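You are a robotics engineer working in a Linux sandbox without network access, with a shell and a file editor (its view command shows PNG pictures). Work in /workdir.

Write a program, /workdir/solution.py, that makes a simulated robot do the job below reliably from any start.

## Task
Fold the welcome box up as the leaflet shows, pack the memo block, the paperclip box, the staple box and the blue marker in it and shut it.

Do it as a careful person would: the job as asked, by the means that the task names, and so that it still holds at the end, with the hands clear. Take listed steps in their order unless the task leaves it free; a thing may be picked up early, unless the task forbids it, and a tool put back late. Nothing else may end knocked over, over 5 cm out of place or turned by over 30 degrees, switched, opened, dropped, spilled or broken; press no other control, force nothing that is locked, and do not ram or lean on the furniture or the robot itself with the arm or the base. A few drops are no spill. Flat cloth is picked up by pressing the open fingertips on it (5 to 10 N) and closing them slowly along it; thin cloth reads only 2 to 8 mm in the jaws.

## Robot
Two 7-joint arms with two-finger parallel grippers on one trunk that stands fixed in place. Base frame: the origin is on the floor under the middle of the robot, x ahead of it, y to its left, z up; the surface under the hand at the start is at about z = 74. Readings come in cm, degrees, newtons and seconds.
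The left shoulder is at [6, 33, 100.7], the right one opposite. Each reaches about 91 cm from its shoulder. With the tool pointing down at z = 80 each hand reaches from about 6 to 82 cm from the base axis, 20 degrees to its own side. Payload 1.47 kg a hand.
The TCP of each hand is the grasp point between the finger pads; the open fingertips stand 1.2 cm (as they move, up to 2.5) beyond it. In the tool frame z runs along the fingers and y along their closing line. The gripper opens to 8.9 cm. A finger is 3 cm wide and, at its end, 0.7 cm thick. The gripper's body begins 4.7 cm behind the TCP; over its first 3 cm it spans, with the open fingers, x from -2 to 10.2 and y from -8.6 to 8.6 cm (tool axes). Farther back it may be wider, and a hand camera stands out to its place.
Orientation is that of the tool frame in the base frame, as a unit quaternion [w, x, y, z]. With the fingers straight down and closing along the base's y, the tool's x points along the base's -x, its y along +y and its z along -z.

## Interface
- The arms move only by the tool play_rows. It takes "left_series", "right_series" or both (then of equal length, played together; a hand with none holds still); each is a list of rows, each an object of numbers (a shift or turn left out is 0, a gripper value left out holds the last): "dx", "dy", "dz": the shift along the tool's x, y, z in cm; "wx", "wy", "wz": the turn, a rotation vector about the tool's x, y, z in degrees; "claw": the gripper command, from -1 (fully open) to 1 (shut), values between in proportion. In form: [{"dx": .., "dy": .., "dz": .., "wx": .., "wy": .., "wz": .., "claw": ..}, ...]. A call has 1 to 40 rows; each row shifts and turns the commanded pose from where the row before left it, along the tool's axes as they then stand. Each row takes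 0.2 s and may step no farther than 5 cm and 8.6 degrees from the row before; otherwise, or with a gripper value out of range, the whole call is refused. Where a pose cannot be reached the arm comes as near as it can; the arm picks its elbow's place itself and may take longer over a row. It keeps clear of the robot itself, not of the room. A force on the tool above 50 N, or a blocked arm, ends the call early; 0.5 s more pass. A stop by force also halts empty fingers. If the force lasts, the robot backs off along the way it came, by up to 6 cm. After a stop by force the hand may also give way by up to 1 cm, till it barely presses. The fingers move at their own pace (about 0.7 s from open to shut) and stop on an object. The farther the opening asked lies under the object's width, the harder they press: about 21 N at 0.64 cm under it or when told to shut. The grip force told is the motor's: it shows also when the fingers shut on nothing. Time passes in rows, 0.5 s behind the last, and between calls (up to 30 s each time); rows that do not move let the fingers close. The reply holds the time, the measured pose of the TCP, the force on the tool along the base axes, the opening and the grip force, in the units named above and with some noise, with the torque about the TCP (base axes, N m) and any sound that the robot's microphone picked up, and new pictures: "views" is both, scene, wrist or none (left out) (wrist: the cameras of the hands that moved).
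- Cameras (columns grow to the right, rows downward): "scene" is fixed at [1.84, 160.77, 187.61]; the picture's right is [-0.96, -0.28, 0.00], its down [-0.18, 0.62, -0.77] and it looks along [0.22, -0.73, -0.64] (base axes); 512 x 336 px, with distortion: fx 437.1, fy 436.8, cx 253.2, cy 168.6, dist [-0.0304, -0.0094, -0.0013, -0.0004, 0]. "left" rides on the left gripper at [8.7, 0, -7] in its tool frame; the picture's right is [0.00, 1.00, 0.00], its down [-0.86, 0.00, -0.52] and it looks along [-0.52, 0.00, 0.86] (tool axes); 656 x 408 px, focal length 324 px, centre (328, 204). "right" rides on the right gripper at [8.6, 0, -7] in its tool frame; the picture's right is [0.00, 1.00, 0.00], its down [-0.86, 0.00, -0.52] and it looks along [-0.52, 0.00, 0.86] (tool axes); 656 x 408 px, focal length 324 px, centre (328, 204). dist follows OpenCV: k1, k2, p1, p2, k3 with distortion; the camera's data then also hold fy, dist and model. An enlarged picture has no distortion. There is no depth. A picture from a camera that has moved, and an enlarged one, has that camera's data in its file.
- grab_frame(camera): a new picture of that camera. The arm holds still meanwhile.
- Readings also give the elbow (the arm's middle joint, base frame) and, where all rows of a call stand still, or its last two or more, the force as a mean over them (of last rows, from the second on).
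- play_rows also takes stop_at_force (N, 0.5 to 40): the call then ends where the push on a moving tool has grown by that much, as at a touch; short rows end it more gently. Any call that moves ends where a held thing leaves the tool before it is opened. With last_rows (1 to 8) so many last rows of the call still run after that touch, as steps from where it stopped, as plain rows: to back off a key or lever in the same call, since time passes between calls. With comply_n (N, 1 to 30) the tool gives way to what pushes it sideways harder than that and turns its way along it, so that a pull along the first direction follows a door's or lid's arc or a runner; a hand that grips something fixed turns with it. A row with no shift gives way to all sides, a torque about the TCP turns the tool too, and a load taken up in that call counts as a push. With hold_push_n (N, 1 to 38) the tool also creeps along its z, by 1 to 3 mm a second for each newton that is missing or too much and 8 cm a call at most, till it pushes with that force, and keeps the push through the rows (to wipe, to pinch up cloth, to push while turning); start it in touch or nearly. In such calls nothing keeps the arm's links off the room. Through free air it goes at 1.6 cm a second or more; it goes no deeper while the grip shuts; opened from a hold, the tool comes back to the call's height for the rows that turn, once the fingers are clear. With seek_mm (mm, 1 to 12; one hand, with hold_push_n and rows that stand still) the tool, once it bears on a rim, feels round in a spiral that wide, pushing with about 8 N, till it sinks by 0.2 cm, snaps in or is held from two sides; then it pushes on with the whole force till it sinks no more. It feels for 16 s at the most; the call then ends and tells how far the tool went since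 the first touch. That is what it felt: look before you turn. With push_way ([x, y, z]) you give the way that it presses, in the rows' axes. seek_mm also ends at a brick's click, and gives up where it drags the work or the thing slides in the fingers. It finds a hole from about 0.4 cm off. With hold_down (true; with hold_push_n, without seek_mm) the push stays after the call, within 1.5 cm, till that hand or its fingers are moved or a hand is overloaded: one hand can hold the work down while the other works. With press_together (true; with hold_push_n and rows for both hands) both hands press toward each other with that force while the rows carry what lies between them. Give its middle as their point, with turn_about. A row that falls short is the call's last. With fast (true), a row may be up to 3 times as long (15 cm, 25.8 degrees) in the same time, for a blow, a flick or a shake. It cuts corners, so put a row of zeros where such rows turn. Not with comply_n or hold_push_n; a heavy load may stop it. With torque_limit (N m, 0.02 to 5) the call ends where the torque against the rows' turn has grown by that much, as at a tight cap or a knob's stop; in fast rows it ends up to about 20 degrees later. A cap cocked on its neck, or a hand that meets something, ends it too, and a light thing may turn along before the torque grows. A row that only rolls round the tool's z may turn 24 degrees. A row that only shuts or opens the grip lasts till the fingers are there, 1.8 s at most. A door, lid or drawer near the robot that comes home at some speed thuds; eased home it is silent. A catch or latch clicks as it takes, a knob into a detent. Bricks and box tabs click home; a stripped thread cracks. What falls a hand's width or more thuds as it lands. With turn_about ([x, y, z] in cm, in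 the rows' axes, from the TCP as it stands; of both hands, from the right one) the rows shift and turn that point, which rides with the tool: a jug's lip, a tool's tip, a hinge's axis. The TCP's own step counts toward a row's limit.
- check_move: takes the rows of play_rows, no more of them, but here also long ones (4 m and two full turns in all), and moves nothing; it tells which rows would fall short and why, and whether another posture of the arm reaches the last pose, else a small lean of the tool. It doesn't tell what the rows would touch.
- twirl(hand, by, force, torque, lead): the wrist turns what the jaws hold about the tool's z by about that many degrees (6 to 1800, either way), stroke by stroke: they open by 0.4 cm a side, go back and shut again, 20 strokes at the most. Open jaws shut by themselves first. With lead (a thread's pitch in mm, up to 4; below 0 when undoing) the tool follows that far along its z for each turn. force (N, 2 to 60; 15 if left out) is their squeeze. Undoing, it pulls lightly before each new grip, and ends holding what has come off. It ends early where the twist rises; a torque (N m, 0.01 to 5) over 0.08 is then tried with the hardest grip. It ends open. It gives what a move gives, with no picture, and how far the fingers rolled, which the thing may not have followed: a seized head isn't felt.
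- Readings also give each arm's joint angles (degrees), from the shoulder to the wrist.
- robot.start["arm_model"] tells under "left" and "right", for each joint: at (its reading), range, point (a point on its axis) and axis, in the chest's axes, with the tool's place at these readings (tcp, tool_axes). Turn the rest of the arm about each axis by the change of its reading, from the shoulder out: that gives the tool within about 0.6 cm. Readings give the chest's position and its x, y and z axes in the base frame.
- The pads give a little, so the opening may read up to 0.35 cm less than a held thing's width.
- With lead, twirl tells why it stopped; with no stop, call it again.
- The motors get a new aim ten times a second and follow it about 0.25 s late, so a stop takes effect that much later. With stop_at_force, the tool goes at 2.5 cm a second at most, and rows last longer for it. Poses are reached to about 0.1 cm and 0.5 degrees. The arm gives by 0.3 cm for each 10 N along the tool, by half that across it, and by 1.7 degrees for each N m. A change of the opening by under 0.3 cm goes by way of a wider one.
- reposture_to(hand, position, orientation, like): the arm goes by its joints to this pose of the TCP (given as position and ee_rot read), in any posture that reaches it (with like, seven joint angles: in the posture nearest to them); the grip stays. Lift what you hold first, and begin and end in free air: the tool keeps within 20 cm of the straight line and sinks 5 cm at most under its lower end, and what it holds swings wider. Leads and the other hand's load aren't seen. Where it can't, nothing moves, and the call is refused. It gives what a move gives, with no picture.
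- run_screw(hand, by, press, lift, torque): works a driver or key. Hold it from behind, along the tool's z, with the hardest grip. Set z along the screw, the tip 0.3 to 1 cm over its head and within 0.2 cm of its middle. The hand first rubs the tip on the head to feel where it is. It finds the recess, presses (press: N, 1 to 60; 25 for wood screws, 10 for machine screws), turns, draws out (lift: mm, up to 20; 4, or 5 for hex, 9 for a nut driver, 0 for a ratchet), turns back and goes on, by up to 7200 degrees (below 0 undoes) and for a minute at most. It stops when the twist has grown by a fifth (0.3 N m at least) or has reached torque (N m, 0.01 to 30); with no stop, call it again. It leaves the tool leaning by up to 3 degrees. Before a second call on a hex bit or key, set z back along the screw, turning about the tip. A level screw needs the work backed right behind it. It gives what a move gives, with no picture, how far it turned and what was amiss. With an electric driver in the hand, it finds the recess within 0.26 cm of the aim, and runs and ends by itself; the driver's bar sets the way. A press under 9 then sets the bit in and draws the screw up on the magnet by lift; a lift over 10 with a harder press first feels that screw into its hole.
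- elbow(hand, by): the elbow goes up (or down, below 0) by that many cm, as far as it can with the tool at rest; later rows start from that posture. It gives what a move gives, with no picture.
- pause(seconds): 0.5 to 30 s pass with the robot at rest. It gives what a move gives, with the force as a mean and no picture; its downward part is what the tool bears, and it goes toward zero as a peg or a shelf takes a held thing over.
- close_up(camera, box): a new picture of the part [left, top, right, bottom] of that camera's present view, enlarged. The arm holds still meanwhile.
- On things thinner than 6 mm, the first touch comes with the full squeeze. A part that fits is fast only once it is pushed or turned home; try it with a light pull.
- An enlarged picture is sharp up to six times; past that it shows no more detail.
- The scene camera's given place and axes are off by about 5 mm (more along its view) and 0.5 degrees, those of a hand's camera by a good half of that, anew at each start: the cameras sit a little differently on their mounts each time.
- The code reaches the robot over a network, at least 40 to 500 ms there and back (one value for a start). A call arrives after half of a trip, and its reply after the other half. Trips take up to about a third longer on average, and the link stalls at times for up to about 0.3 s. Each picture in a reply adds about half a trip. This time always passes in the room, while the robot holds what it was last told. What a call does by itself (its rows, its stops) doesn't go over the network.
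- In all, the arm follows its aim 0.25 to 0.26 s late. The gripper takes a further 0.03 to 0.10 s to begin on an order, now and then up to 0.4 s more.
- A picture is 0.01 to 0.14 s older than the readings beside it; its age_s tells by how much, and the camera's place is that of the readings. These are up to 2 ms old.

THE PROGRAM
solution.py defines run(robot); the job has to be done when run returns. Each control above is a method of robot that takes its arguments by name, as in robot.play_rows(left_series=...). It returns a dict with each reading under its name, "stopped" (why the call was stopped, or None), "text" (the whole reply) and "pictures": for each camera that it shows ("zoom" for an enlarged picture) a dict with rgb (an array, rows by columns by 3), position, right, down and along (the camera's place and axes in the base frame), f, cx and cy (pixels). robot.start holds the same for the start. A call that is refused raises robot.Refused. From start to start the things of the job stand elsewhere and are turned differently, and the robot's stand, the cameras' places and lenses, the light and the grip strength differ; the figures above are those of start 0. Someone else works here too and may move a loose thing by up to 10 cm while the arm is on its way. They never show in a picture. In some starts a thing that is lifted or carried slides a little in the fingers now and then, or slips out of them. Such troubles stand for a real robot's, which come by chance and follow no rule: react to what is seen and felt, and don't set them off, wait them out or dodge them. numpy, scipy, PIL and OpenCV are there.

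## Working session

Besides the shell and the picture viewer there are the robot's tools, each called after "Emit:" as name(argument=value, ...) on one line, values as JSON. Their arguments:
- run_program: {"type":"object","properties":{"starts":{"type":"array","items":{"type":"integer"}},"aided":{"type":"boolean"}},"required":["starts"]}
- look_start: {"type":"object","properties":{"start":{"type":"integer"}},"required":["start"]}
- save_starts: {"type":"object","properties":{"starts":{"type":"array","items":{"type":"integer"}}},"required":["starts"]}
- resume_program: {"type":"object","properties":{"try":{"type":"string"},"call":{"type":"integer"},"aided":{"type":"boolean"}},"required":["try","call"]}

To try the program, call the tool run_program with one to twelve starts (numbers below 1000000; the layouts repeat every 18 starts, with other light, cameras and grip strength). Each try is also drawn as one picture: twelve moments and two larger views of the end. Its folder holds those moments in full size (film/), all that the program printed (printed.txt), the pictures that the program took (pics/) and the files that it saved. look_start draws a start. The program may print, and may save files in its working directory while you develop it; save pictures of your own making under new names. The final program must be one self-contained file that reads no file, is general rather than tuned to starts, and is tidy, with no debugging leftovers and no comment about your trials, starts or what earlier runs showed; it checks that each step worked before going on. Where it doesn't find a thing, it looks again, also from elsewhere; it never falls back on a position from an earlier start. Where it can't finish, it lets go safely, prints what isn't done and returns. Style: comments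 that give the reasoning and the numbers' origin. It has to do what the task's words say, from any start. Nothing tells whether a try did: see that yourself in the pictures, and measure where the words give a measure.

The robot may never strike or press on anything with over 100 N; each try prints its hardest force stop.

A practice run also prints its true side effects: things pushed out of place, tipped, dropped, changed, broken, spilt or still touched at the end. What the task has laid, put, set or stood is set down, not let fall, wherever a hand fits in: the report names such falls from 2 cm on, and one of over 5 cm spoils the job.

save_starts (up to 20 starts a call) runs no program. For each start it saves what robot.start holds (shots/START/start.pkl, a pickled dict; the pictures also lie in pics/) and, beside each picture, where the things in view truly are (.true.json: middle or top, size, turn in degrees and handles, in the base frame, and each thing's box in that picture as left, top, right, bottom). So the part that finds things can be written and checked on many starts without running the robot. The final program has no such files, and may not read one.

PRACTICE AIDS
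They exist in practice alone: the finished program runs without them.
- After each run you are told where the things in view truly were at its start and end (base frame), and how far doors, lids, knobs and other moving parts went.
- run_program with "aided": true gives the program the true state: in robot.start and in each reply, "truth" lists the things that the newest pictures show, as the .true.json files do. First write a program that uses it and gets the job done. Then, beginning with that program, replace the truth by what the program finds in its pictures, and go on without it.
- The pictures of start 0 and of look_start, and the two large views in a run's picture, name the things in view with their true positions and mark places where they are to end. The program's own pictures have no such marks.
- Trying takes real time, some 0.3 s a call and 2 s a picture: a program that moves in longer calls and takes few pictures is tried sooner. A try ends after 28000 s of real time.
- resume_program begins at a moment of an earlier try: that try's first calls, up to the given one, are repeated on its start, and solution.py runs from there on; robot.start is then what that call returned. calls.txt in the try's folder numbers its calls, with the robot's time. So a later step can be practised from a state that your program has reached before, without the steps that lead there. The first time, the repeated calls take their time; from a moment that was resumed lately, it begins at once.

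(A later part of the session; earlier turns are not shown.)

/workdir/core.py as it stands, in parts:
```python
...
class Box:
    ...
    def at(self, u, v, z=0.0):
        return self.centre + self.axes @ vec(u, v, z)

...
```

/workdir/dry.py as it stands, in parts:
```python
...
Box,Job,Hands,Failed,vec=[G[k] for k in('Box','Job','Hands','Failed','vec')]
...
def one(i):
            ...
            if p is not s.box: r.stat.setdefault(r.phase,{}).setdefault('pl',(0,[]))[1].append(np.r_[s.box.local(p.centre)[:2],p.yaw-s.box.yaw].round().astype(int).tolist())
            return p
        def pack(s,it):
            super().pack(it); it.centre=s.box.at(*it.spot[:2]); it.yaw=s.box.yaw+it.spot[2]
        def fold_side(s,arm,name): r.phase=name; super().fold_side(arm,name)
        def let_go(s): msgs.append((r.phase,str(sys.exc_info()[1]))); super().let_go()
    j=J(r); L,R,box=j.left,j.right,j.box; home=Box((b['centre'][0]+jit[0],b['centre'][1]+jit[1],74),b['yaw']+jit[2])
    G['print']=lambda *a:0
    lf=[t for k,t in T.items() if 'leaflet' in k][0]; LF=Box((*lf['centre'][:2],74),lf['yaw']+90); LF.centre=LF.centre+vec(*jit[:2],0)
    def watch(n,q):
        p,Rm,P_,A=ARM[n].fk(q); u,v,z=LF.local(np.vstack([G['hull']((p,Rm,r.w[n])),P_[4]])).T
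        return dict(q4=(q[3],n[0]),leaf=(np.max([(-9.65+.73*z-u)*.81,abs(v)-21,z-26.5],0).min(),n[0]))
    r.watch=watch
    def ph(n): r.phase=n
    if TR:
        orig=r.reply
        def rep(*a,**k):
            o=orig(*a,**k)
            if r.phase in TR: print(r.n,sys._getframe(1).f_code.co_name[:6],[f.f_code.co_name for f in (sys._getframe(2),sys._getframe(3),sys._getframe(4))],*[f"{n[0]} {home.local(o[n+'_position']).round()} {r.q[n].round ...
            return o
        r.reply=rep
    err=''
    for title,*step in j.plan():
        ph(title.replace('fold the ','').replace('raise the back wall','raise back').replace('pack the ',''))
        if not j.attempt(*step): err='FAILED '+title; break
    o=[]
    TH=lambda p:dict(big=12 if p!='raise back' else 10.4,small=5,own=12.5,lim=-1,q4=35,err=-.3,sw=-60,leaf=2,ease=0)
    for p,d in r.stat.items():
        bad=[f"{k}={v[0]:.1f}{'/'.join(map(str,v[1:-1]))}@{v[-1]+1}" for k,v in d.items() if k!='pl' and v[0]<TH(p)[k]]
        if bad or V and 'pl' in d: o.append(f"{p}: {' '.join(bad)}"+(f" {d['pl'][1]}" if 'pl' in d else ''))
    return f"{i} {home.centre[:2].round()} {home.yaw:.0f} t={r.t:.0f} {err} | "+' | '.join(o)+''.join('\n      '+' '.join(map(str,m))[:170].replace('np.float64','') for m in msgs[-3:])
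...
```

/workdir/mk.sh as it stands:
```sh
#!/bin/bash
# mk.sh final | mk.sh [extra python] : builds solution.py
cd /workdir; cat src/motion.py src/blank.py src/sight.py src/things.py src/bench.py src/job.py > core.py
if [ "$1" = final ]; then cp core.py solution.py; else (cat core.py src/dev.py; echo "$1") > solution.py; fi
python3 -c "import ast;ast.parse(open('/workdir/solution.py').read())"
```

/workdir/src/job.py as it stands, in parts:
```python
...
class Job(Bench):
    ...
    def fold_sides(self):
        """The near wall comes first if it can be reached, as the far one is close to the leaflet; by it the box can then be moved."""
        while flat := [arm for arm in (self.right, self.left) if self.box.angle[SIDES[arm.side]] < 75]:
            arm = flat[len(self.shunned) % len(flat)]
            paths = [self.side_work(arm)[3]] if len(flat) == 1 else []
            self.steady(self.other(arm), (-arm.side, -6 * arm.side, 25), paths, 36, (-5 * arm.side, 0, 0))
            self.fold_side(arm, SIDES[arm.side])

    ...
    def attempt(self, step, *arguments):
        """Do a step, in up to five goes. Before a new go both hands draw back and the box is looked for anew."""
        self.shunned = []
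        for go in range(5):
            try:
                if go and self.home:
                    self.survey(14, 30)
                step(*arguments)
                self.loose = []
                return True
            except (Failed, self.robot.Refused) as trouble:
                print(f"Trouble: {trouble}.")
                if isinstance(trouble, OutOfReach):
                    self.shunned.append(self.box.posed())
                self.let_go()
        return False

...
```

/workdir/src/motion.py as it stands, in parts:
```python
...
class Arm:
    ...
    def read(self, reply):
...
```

```bash
cd /workdir && cat src/blank.py src/things.py; nproc
```

```text
# ---------------------------------------------------------------- the blank
# Measured on the flat blank, in cm. The origin is on the table under the middle of the base, u
# points away from the robot and v to its left, where the lid is. Creases lie at half the thickness.

CARD = 0.3
HALF_U, HALF_V = 9.65, 9.15     # the base, from crease to crease
WALL = 5.05                     # a wall, from its crease to its edge
EAR_V = 8.85                    # the ears' creases
INNER_END, LID_START, LID_END, FLAP_END = 19.75, 14.3, 31.63, 35.9
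WING_U = 9.2


def mirrored(half):
    """An outline from its half at u > 0."""
    return half + [(-u, v) for u, v in half[::-1]]


def make_panels():
    """name: (parent, a point of the crease, the way from the crease to the edge, outline)."""
    panels = {
        "base": (None, (0, 0), (0, 0), mirrored([(9.65, -9.15), (9.65, 9.15)])),
        "front wall": ("base", (0, -9.15), (0, -1), mirrored([(9.65, -14.2), (9.65, -9.15)])),
        "wall top": ("front wall", (0, -14.2), (0, -1), mirrored([(9.35, -14.9), (9.35, -14.2)])),
        "inner wall": ("wall top", (0, -14.9), (0, -1), mirrored(
            [(3.65, -19.75), (3.8, -20.05), (6.8, -20.05), (6.95, -19.75), (9.05, -19.75), (9.35, -14.9)])),
        "back wall": ("base", (0, 9.15), (0, 1), mirrored([(9.65, 9.15), (9.65, 14.3)])),
        "lid": ("back wall", (0, 14.3), (0, 1), mirrored([(9.2, 14.3), (9.2, 31.63)])),
        "flap": ("lid", (0, 31.63), (0, 1), mirrored([(9.1, 31.63), (7.5, 35.9)])),
    }
    for side, s in (("near", -1), ("far", 1)):
        def placed(outline, t=1):
            return [(s * u, t * v) for u, v in outline][::s * t]
        panels[side + " side"] = ("base", (s * 9.65, 0), (s, 0),
                                  placed([(9.65, -8.85), (14.7, -8.85), (14.7, 8.85), (9.65, 8.85)]))
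        panels[side + " wing"] = ("lid", (s * 9.2, 23), (s, 0),
                                  placed([(9.2, 14.95), (10.4, 15.4), (11.5, 16.5), (13.45, 19.5), (13.45, 29.2), (9.2, 30.7)]))
        for end, t in (("front", -1), ("back", 1)):
            panels[f"{side} {end} ear"] = (side + " side", (s * 12.2, t * 8.85), (0, t),
                                           placed([(10.0, 8.85), (14.55, 8.85), (14.55, 12.8), (13.55, 14.7), (10.0, 14.7)], t))
    return panels


PANELS = make_panels()


SLOTS = [[(u - 1.85, -8.7), (u - 1.85, -8.2), (u + 1.85, -8.2), (u + 1.85, -8.7)] for u in (-5.3, 5.3)]


def inside(outline, points):
    """Which points lie within an outline (even-odd rule)."""
    (x0, y0), (x1, y1) = np.array(outline).T[..., None], np.roll(outline, 1, 0).T[..., None]
    x, y = points.T[:2]
    return (((y0 > y) != (y1 > y)) & (((x - x0) * (y1 - y0) - (y - y0) * (x1 - x0)) * (y1 - y0) < 0)).sum(0) % 2 == 1


def borne_by(name):
    """A panel and all that hang on it."""
    return [name] + [n for child in PANELS if PANELS[child][0] == name for n in borne_by(child)]


def trace(name):
    """Points 0.4 cm apart along a panel's cut edges, on both faces, and along its crease; each with its line's direction."""
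    parent, hinge, out, outline = PANELS[name]
    cuts, crease = [], []
    for ring in [outline] + SLOTS * (parent is None):
        for a, b in zip(np.array(ring), np.roll(ring, -1, 0)):
            n, way = max(1, round(np.linalg.norm(b - a) / 0.4)), unit(b - a)
            points = a + np.outer((np.arange(n) + 0.5) / n, b - a)
            beyond = points + 0.05 * vec(way[1], -way[0])
            for point, joined in zip(points, np.any([inside(PANELS[other][3], beyond) for other in PANELS if other != name], 0)):
                if ring is not outline or not joined:
                    cuts += [(*point, z, *way, 0) for z in (0, CARD)]
                elif parent and abs((point - hinge) @ out) < 0.01:
                    crease.append((*point, CARD, *way, 0))
    return np.reshape(cuts, (-1, 2, 3)), np.reshape(crease, (-1, 2, 3))


TRACES = {name: trace(name) for name in PANELS}


class Box:
    """Where the box lies and how far each crease is folded (degrees)."""

    def __init__(self, centre, yaw, angles=()):
        self.centre, self.yaw = np.array(centre, float), yaw
        self.angle = {**dict.fromkeys(PANELS, 0.0), **dict(angles)}

    @property
    def axes(self):
        return rot_z(self.yaw)

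    def at(self, u, v, z=0.0):
        return self.centre + self.axes @ vec(u, v, z)

    def local(self, p):
        return (p - self.centre) @ self.axes

    def posed(self, angles=()):
        """A copy with some creases folded otherwise."""
        return Box(self.centre, self.yaw, {**self.angle, **dict(angles)})

    @staticmethod
    def without(creases, panels=PANELS):
        """Those of the panels that don't hang on these creases."""
        return [name for name in panels if not any(name in borne_by(crease) for crease in creases)]

    def frames(self):
        """For each panel, the turn and shift that take a point of the flat blank to the base frame."""
        frames = {"base": (self.axes, self.centre)}
        for name, (parent, hinge, out, _) in list(PANELS.items())[1:]:
            R, t = frames[parent]
            point, fold = vec(*hinge, CARD / 2), rot((out[1], -out[0], 0), self.angle[name])
            frames[name] = R @ fold, t + R @ (point - fold @ point)
        return frames

    def frame(self, name):
        return self.frames()[name]

    def corners(self, name):
        R, t = self.frame(name)
        return t + np.array([(u, v, CARD / 2) for u, v in PANELS[name][3]]) @ R.T

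    def edges(self, eye, names=PANELS):
        """The points of these panels' edges that show from `eye`, their directions, and the panel of each."""
        frames, lines, owners = self.frames(), [], []
        for name in names:
            (R, t), (cuts, crease), fold = frames[name], TRACES[name], min(self.angle[name], 120)
            if fold > 45:
                # A well folded crease shows where the inner faces meet, and as a rounded ridge outside.
                along = vec(*PANELS[name][2], 0) * CARD / 2 * np.tan(np.radians(fold / 2))
                cuts = np.vstack([cuts, crease + [along, 0 * UP], crease - [0.7 * along + CARD * UP, 0 * UP]])
            lines.append(cuts @ R.T + [t, 0 * t])
            owners += [name] * len(cuts)
        points, ways = np.vstack(lines).swapaxes(0, 1)
        shown = np.ones(len(points), bool)
        for name, (R, t) in frames.items():
            start, ends = (eye - t) @ R, (points - t) @ R
            for face in (0, CARD):
                share = (face - start[2]) / (ends[:, 2] - start[2] + 1e-9)
                before = (share > 0) & ((1 - share) * np.linalg.norm(ends - start, axis=1) > 0.1)
                shown &= ~(before & inside(PANELS[name][3], start + share[:, None] * (ends - start)))
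        return points[shown], ways[shown], np.array(owners)[shown]


# ---------------------------------------------------------------- the things to pack

class Item:
    """A thing lying flat, its long side along `yaw`.

    `patches` are the stretches of its length that bear its hue, `spot` is its place (u, v, turn) in
    the box, and `across` tells whether it is gripped across its length there.
    """

    def __init__(self, name, size, hue, palest, patches, spot, across):
        self.name, (self.length, self.breadth, self.height) = name, size
        self.hue, self.palest, self.patches, self.spot, self.across = hue, palest, patches, spot, across
        self.span = self.breadth if across else self.length
        self.centre, self.yaw = None, 0.0

    def colour(self, view):
        """How much each pixel looks like this thing, from 0 to 1."""
        hue, saturation, value = cv2.split(cv2.cvtColor(blurred(view.rgb, 1) / 255, cv2.COLOR_RGB2HSV))
        return np.float32(np.clip((24 - abs(wrap(hue - self.hue))) / 6, 0, 1) * np.clip((saturation - self.palest) / 0.1, 0, 1)
                          * (value > 0.08) * view.clear)

    def pattern(self, yaw, x, y):
        """Weights for the colour around the middle: for it on the thing, against it next to the thing."""
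        along, across = x * cos(yaw) + y * sin(yaw), abs(y * cos(yaw) - x * sin(yaw))
        out = np.min([np.maximum(np.maximum(low - along, along - high), across - self.breadth / 2) for low, high in self.patches], 0)
        # White labels cover the middle of the boxes, so the border counts most.
        on, off = (out < 0) * np.where(out > -0.7, 1, 0.2), (out > 0.3) & (out < 1.8)
        return np.float32(on / on.sum() - off / off.sum())

    def edges(self, eye, names=None):
        """The outline of the top; for the round marker, of the cut through its axis."""
        z = CARD + self.height / len(self.patches)
        lines = [[(t * self.length / 2, s * self.breadth / 2, z), (1, 0, 0)] for s in (-1, 1) for t in np.linspace(-0.95, 0.95, 40)]
        lines += [[(s * self.length / 2, t * self.breadth / 2, z), (0, 1, 0)] for s in (-1, 1) for t in np.linspace(-0.9, 0.9, round(5 * self.breadth))]
        points, ways = (np.array(lines) @ rot_z(self.yaw).T).swapaxes(0, 1)
        return self.centre + points, ways, None

    def find(self, view, near, reach):
        """Look within `reach` of a point on the table; tells whether the thing is there.

        The picture is laid flat at half the thing's height, where its top and sides stand out alike on both ends.
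        """
        cell = 0.25
        y, x = np.mgrid[-reach - 8:reach + 8:cell, -reach - 8:reach + 8:cell]
        pixels = np.float32(view.project(near + np.dstack([x, y, 0 * x + CARD + self.height / 2]))[0])
        flat = cv2.remap(self.colour(view), pixels, None, cv2.INTER_LINEAR)
        yaws, around = np.arange(0, 180 * len(self.patches), 4), np.mgrid[-9:9.1:cell, -9:9.1:cell]
        score = np.array([cv2.filter2D(flat, -1, self.pattern(yaw, around[1], around[0])) for yaw in yaws]) * (np.hypot(x, y) < reach)
        k, i, j = np.unravel_index(score.argmax(), score.shape)
        # Under glare a thing still scores 0.35; other things of its colour score under 0.2.
        if score.max() < 0.25:
            return False
        # The marker's cap fits either way round; the edges of its barrel tell which.
        fits, cap = [], np.mean(self.patches[-1]) * rot_z(yaws[k])[:, 0]
        for flip in range(len(self.patches)):
            trial = copy.copy(self)
            trial.centre, trial.yaw = near + vec(x[i, j], y[i, j], 0) + 2 * flip * cap, yaws[k] + 180 * flip
            search([view], trial, 0.6, 5, 0.1)
            fits.append((support([view], trial)[1] - 0.2 * flip, trial))
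        share, best = max(fits, key=lambda pair: pair[0])
        self.dbg = score.max(), share
        if share > 0.4:
            self.centre, self.yaw = best.centre, best.yaw
        return share > 0.4


def packing_list():
    """Sizes, hues and least saturations as measured in the pictures; the card has nearly the memo block's hue.

    The places keep 2 cm from the walls where the wings and the flap come down, and leave room for the fingers.
    """
    return [Item("memo block", (7.6, 5.1, 1.8), 33, 0.25, [(-3.8, 3.8)], (0, -1.6, 90), True),
            Item("paperclip box", (6.0, 4.0, 2.0), 0, 0.14, [(-3.0, 3.0)], (-5.3, -2.0, 90), False),
            Item("staple box", (6.6, 3.6, 1.8), 138, 0.12, [(-3.3, 3.3)], (5.1, -1.8, 90), False),
            Item("blue marker", (13.6, 1.8, 1.8), 218, 0.25, [(-6.8, -6.0), (2.2, 6.8)], (0, 5.2, 0), True)]
2
```

```bash
cd /workdir && cat fake.py | head -90; sed -n 1,200p src/sight.py | head -200
```

```text
# offline kinematic stand-in for the robot
from kin import *
import collections,copy
BIG={'base','upper','elbow','fore','wrist'}
class Refused(Exception): pass
class Fake:
    Refused=Refused
    def __init__(s,i):
        s.start=pickle.load(open(f'/workdir/shots/{i}/start.pkl','rb'))
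        s.q={n:np.array(s.start[n+'_joint angles']) for n in ARM}; s.cmd={n:ARM[n].fk(s.q[n])[:2] for n in ARM}; s.w={n:8.9 for n in ARM}
        s.phase='start'; s.stat=collections.OrderedDict(); s.t=0; s.n=0; s.watch=None
        s.start.update(s.reply())
    def reply(s,text='',push=None):
        r=dict(text=text+' click',stopped=None,t=s.t); s.n+=1
        for n,k in ARM.items():
            p,R,P,A=k.fk(s.q[n]); x,y,z,w=Ro.from_matrix(R).as_quat()
            r.update({n+'_position':p,n+'_ee_rot':[w,x,y,z],n+'_force':np.array([0,0,3.]) if push==n else np.zeros(3),n+'_ft_torque':np.zeros(3),n+'_width':max(s.w[n],.3),n+'_joint angles':s.q[n].round(1).tolist(),n+'_elbow':P[3]})
        return r
    def judge(s,n,q,err):
        o='left' if n=='right' else 'right'; a=skel(ARM[n],q); g=gaps(a,skel(ARM[o],s.q[o]))
        big=min(x for x in g if x[1] in BIG or x[2] in BIG); small=min(x for x in g if not(x[1] in BIG or x[2] in BIG))
        own=gaps({k:a[k] for k in('wrist','hand','cam','grip')},{k:a[k] for k in('base','upper')})[0]
        fu=gaps({'fore':(a['fore'][1]*.5+a['fore'][0]*.5,a['fore'][1])},{k:a[k] for k in('base','upper')})[0]
        lim=np.minimum(q-ARM[n].lim[:,0],ARM[n].lim[:,1]-q)
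        return dict(big=big,small=small,own=min(own,fu),lim=(lim.min(),n[0],int(lim.argmin())+1),err=(-err,n[0]),sw=(-abs(ARM[n].swivel(q)),n[0]))
    def note(s,n,q,err):
        d=s.stat.setdefault(s.phase,{})
        J=s.judge(n,q,err)
        if s.watch: J.update(s.watch(n,q))
        for k,v in J.items():
            if k not in d or v[0]<d[k][0]: d[k]=(*v,s.n)
    def follow(s,n,rows,each):
        k=ARM[n]; q=s.q[n]; p,R=s.cmd[n]
        for w in rows:
            d=np.array([w.get(a,0) for a in('dx','dy','dz')]); v=np.radians([w.get(a,0) for a in('wx','wy','wz')]); N=int(max(np.linalg.norm(d)/4.1,np.linalg.norm(v)/.15))+1
            for i in range(1,N+1):
                if np.linalg.norm(d)+np.linalg.norm(v)<1e-6: continue
                q,err=k.ik(q,p+R@d*i/N,R@Ro.from_rotvec(v*i/N).as_matrix()); each(q,err)
            p=p+R@d; R=R@Ro.from_rotvec(v).as_matrix()
        return q,(p,R)
    def play_rows(s,**kw):
        for n in ARM:
            rows=kw.get(n+'_series')
            if not rows: continue
            s.q[n],_=s.follow(n,rows,lambda q,e:s.note(n,q,e)); s.cmd[n]=ARM[n].fk(s.q[n])[:2]
            for w in rows:
                if 'claw' in w: s.w[n]=(1-w['claw'])/2*8.9
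            s.t+=.2*len(rows)+.8
            return s.reply(push=n if 'hold_push_n' in kw else None)
    def check_move(s,**kw):
        n=[n for n in ARM if n+'_series' in kw][0]; bad=[]
        def each(q,e):
            J=s.judge(n,q,e)
            if e>.5 or J['big'][0]<10.5 or J['own'][0]<11 or J['small'][0]<4: bad.append(f"{q.round()} {e:.1f} {J['big']} {J['own']}")
        s.follow(n,kw[n+'_series'],each)
        return dict(text='would fall short '+bad[0] if bad else 'ok',stopped=None)
    def reposture_to(s,hand,position,orientation,like):
        k=ARM[hand]; w,x,y,z=orientation; R=Ro.from_quat([x,y,z,w]).as_matrix(); like=np.array(like); q=np.clip(like,*k.lim.T)
        for _ in range(6):
            q,err=k.ik(q,position,R,it=30); J=k.jac(q)[2]; N=np.linalg.svd(J)[2][-1]; q=np.clip(q+N*(N@(like-q))*.7,*k.lim.T)
        q,err=k.ik(q,position,R,it=30)
        if err>.3: raise Refused('reposture')
        q0=s.q[hand]; ph=s.phase
        for f in np.linspace(0,1,8)[1:]: s.note(hand,q0+(q-q0)*f,0)
        s.t+=1+abs(q-q0).max()/100; s.q[hand]=q; s.cmd[hand]=k.fk(q)[:2]
        return s.reply()
    def pause(s,seconds): s.t+=seconds; return s.reply()
    def grab_frame(s,camera): return s.reply()
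    def elbow(s,hand,by): return s.reply()


# ---------------------------------------------------------------- seeing

BINS = 12   # directions that edges are sorted into


def blurred(image, sigma):
    return cv2.GaussianBlur(image, (0, 0), sigma)


def disc(radius):
    return cv2.getStructuringElement(cv2.MORPH_ELLIPSE, (2 * radius + 1,) * 2)


class View:
    """A hand camera's picture and its edges. `mount` holds the cm and degrees by which that camera sits off its given place."""

    def __init__(self, picture, mount):
        self.rgb, self.mount = picture["rgb"].astype(np.float32), mount
        self.given = np.array(picture["position"]), np.c_[picture["right"], picture["down"], picture["along"]]
        self.f, self.middle = picture["f"], vec(picture["cx"], picture["cy"]) - 0.5
        # Logarithms make an edge count the same in light and shade. The card is hardly brighter
        # than the table but warmer, so red against blue is a second channel.
        light = np.log(self.rgb + 10)
        channels = np.dstack([light.mean(2), 1.5 * blurred(light[..., 0] - light[..., 2], 1)])
        fine, coarse = (self.slopes(blurred(channels, sigma)) for sigma in (1, 3))
        # Shadows are as steep at the coarse scale as at the fine one, and so drop out.
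        sharp = np.sqrt(abs(fine)) - 0.9 * np.sqrt(abs(coarse))
        sharp = np.maximum(0, sharp - 2 * np.median(abs(sharp)))
        self.strength, self.facing = sharp / (sharp + 0.012), fine / (abs(fine) + 1e-12)
        self.clear = np.ones(sharp.shape, bool)
        self.spread = {}

    @staticmethod
    def slopes(channels):
        """The squared gradient as a complex number, whose angle is the same for dark-light and light-dark edges."""
        down, right = np.gradient(channels, axis=(0, 1))
        return ((right + 1j * down) ** 2).sum(2).astype(np.complex64)

    def hide(self, points):
        """Leave out what lies behind the convex body with these corners."""
        pixels, depth = self.project(points)
        if (depth > 1).sum() > 2:
            outline = cv2.convexHull(np.clip(pixels[depth > 1], -3000, 3000).astype(np.int32))
            self.clear = cv2.fillConvexPoly(self.clear.astype(np.uint8), outline, 0) > 0
            self.strength = self.strength * self.clear

    @property
    def eye(self):
        return self.given[0] + self.given[1] @ self.mount[:3]

    @property
    def axes(self):
        return turned(self.given[1], self.mount[3:])

    def project(self, points):
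        seen = (points - self.eye) @ self.axes
        return self.middle + self.f * seen[..., :2] / np.maximum(seen[..., 2:], 0.01), seen[..., 2]

    def lines(self, points, ways):
        """Where pieces of edge lie in the picture, their normals there (complex), and whether they are in clear view."""
        pixels, depth = self.project(points)
        dx, dy = np.moveaxis(self.project(points + 0.01 * ways)[0] - pixels, -1, 0)
        height, width = self.clear.shape
        shown = (depth > 4) & (pixels > 2).all(-1) & (pixels < (width - 3, height - 3)).all(-1)
        pixels = pixels * shown[..., None]
        shown &= self.clear[pixels[..., 1].astype(int), pixels[..., 0].astype(int)]
        return pixels, np.exp(1j * np.arctan2(dx, -dy)), shown

    @staticmethod
    def agreement(facing, normals):
        """1 for an edge with this normal, a half at 16 degrees off."""
        return np.maximum(0, (facing * np.conj(normals) ** 2).real) ** 4

    def match(self, points, ways, slack):
        """How much more edge there is than by chance within `slack` pixels of each piece; 0 for hidden pieces."""
        if slack not in self.spread:
            maps = [blurred(cv2.dilate(np.float32(self.strength * self.agreement(self.facing, np.exp(1j * np.pi * k / BINS))), disc(slack)), slack / 2)
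                    for k in range(BINS)]
            self.spread[slack] = np.array([m - 0.7 * cv2.blur(m, (61, 61)) - 0.1 for m in maps])
        pixels, normals, shown = self.lines(points, ways)
        columns, rows = np.moveaxis(np.rint(pixels).astype(int), -1, 0)
        return shown * self.spread[slack][np.rint(np.angle(normals) * BINS / np.pi).astype(int) % BINS, rows, columns]

    def pull(self, pixels, normals, sigma):
        """How far along its normal the edge near each pixel lies, and how sure that is (0 to 1)."""
        offsets = np.linspace(-2.5, 2.5, 2 * int(3 * sigma) + 7) * sigma
        x, y = (np.float32(p[:, None] + n[:, None] * offsets) for p, n in zip(pixels.T, (normals.real, normals.imag)))
        strength, real, imag = (cv2.remap(np.float32(m), x, y, cv2.INTER_LINEAR) for m in (self.strength, self.facing.real, self.facing.imag))
        weight = strength * self.agreement(real + 1j * imag, normals[:, None]) * np.exp(-0.5 * (offsets / sigma) ** 2)
        return weight ** 2 @ offsets / ((weight ** 2).sum(1) + 1e-9), weight.max(1)

    def sway(self, points, normals):
        """How many pixels each point moves along its normal for a cm along each base axis."""
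        seen, n = (points - self.eye) @ self.axes, np.c_[normals.real, normals.imag]
        return self.f / seen[:, 2:] * np.c_[n, -(n * seen[:, :2]).sum(1) / seen[:, 2]] @ self.axes.T


def search(views, thing, reach, turn, step, names=PANELS):
    """Shift and turn a thing on the table to where its edges meet the pictures' best."""
    shifts = np.mgrid[-reach:reach + 0.01:step, -reach:reach + 0.01:step, :1].reshape(3, -1).T
    # A turn of 3.5 degrees moves the blank's edges by about 1 cm.
    angles = np.linspace(-turn, turn, 2 * int(np.ceil(turn / step / 3.5)) + 1)
    score = np.zeros((len(angles), len(shifts)))
    for view in views:
        points, ways, _ = thing.edges(view.eye, names)
        slack = int(np.clip(0.6 * step * view.f / np.linalg.norm(view.eye - thing.centre), 2, 8))
        for row, R in zip(score, map(rot_z, angles)):
            row += view.match(thing.centre + (points[::3] - thing.centre) @ R.T + shifts[:, None], ways[::3] @ R.T, slack).sum(1)
    # Of two places that fit about alike, the nearer one is taken.
    score -= (0.06 * abs(score.max()) + 1) * (np.sum(shifts ** 2, 1) / reach ** 2 + (angles[:, None] / turn) ** 2)
    i, j = np.unravel_index(score.argmax(), score.shape)
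    thing.centre, thing.yaw = thing.centre + shifts[j], thing.yaw + angles[i]


def search_fold(views, box, name, names):
    """Set a crease to the angle at which these panels meet the pictures' edges best.

    The expected angle stands, give or take 12 degrees, unless edges that should show there are missing.
    """
    def score(angle):
        matches = np.concatenate([view.match(*box.posed({name: angle}).edges(view.eye, names)[:2], 3) for view in views])
        return matches.sum() / np.sqrt(np.count_nonzero(matches) + 30) - abs(angle - expected) / 100
    # The ears hang back by up to 35 degrees; every other panel starts on the table or level with its parent.
    expected, low = box.angle[name], -50 if "ear" in name else -2
    box.angle[name] = max(np.maximum(low, expected + np.arange(-12, 13, 2)), key=score)
    count, share = support(views, box, names)
    if count > 15 and share < 0.55:
        box.angle[name] = max(np.arange(low, 125, 2.5), key=score)


def refine(views, box, folds, place=(0.5, 1.5), mounts=(), sigmas=(5, 4, 3, 2.5, 2, 2, 1.5, 1.5)):
    """Least squares on the edges' distances, for the box's place, the creases in `folds` and the camera `mounts`.

    `place` and `folds` tell how many cm and degrees each may be off beforehand.
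    """
    doubt = np.r_[place[0], place[0], place[1], list(folds.values()), ([0.3] * 6) * len(mounts)]
    moved = np.r_[np.zeros(3 + len(folds)), np.ravel(mounts)]
    for sigma in sigmas:
        H, g, frames = np.diag(doubt ** -2.0), -moved / doubt ** 2, box.frames()
        for view in views:
            points, ways, owners = box.edges(view.eye)
            pixels, normals, shown = view.lines(points, ways)
            if not shown.any():
                continue
            points, owners = points[shown], owners[shown]
            offset, sure = view.pull(pixels[shown], normals[shown], sigma)
            sway = view.sway(points, normals[shown])

            def about(axis, point):
                return np.radians(np.sum(sway * np.cross(axis, points - point), 1))
            J = [sway[:, 0], sway[:, 1], about(UP, box.centre)]
            for name in folds:
                (R, t), (_, hinge, out, _) = frames[name], PANELS[name]
                J.append(about(R @ vec(out[1], -out[0], 0), t + R @ vec(*hinge, CARD / 2)) * np.isin(owners, borne_by(name)))
            for mount in mounts:
                own = mount is view.mount
                J += [-own * sway @ axis for axis in view.axes.T] + [-own * about(axis, view.eye) for axis in view.axes.T]
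            # Neighbouring points err alike, so each counts as if it were 4 pixels off, and the model's 0.1 cm on top.
            J, weight = np.transpose(J), sure / (4 ** 2 + 0.1 * np.sum(sway ** 2, 1))
            H, g = H + J.T @ (weight[:, None] * J), g + J.T @ (weight * offset)
        step = np.linalg.solve(H, g)
        moved += step
        box.centre, box.yaw = box.centre + vec(*step[:2], 0), box.yaw + step[2]
        for name, change in zip(folds, step[3:]):
            box.angle[name] += change
        for mount, change in zip(mounts, step[3 + len(folds):].reshape(-1, 6)):
            mount += change


def support(views, thing, names=PANELS):
    """Of the edge that should show, how many points there are and what share of them is found."""
    sure = []
    for view in views:
        pixels, normals, shown = view.lines(*thing.edges(view.eye, names)[:2])
        if shown.any():
            sure += list(view.pull(pixels[shown], normals[shown], 2)[1])
    return len(sure), np.mean(np.greater(sure, 0.2)) if sure else 0.0


def fit(views, box, loose=()):
    """Fit a box that is known to 1.6 cm and 4 degrees, but for its `loose` creases (parents first).

    Gives how well the worst picture agrees.
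    """
    search(views, box, 1.6, 4, 0.4, box.without(loose))
    for i, name in enumerate(loose):
        search_fold(views, box, name, box.without(loose[i + 1:], borne_by(name)))
    # Folded card creeps back by a few degrees, and a raised lid sags.
    refine(views, box, {name: 3 if abs(angle) > 1 or name in loose else 0.3 for name, angle in list(box.angle.items())[1:]})
    return min((share for count, share in (support([view], box) for view in views) if count > 80), default=0.0)
```

```bash
cd /workdir && python3 - <<'E'
s=open('dry.py').read()
s=s.replace("""lf=[t for k,t in T.items() if 'leaflet' in k][0]; LF=Box((*lf['centre'][:2],74),lf['yaw']+90); LF.centre=LF.centre+vec(*jit[:2],0)""",
"""lf=[t for k,t in T.items() if 'leaflet' in k]
    if lf: lf=lf[0]; LF=Box((*lf['centre'][:2],74),lf['yaw']+90); LF.centre=LF.centre+vec(*jit[:2],0)
    else: LF=Box(home.at(15.5+9.65+1.5,8),home.yaw)""")
s=s.replace("TH=lambda p:dict(big=12 if p!='raise back' else 10.4,","TH=lambda p:dict(big=float(os.environ.get('BIG',12)) if p!='raise back' else 10.4,")
open('dry.py','w').write(s)
s=open('src/job.py').read()
s=s.replace("(-arm.side, -6 * arm.side, 25), paths","(-arm.side, -6 * arm.side, 30), paths")
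open('src/job.py','w').write(s)
E
./mk.sh; export OMP_NUM_THREADS=1; time BIG=16 python3 dry.py 0:18 | cut -c1-700
```

```text
0 [38. 30.] 23 t=761  | back ears: big=13.2grip/base@77 [[3, 12, -5]] | front wall: big=15.0hand/fore@154 | far wing: big=13.8grip/base@196 [[0, -2, 5]]
1 [46. 18.] 3 t=757  | 
2 [40. 21.] -7 t=752  | near side: big=15.7hand/fore@34 [[-5, 0, 0]] | front wall: big=15.8hand/fore@153
3 [40.  9.] 13 t=783  | 
4 [46. 22.] 10 t=770  | 
5 [43. 22.] -8 t=744  | near side: big=15.5hand/fore@34 [[-4, 0, 0]] | front wall: big=15.8hand/fore@149
6 [46.  6.] 15 t=768  | find the blank: big=15.8hand/wrist@4
7 [49.  7.] 17 t=764  | 
8 [38. 22.] -20 t=756  | near side: big=12.1hand/upper@35 [[-4, 2, 0]] | front ears: big=14.6grip/base@120 [[1, 2, -5]] | front wall: big=14.2hand/fore@148 err=-1.0r@140
9 [39. 11.] 12 t=762  | 
10 [41. 16.] -6 t=754  | far side: leaf=1.8l@61 | back ears: leaf=1.6l@86 [[5, 4, 0]] | front ears: leaf=1.6r@110
11 [41. 20.] -17 t=765  | near side: big=15.1hand/fore@40 [[-5, 6, 0]] | front wall: big=14.6hand/fore@149
12 [49. 20.] -8 t=758  | near side: big=15.4hand/fore@34 [[-5, 0, 0]]
13 [41. -1.] 12 t=779  | 
14 [46. 22.] -11 t=760  | near side: big=15.2hand/fore@34 [[-5, 12, 0]] | front wall: big=14.7hand/fore@142
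15 [57. 22.] 1 t=768  | near side: big=16.0hand/fore@34 [[-5, 0, 0]]
16 [51. 28.] 1 t=766  | near side: big=15.4hand/fore@34 [[-5, 0, 0]] | front wall: big=15.8hand/fore@148
17 [48. 29.] -7 t=752  | near side: big=14.6hand/fore@40 [[-4, 8, 0]] | front wall: big=15.3hand/fore@148
real	2m41.840s
user	5m7.029s
sys	0m1.546s
```

```bash
cd /workdir && sed -i 's/Do a step, in up to five goes/Do a step, in up to six goes/; s/for go in range(5):/for go in range(6):/' src/job.py && ./mk.sh
```

```text
(no output)
```

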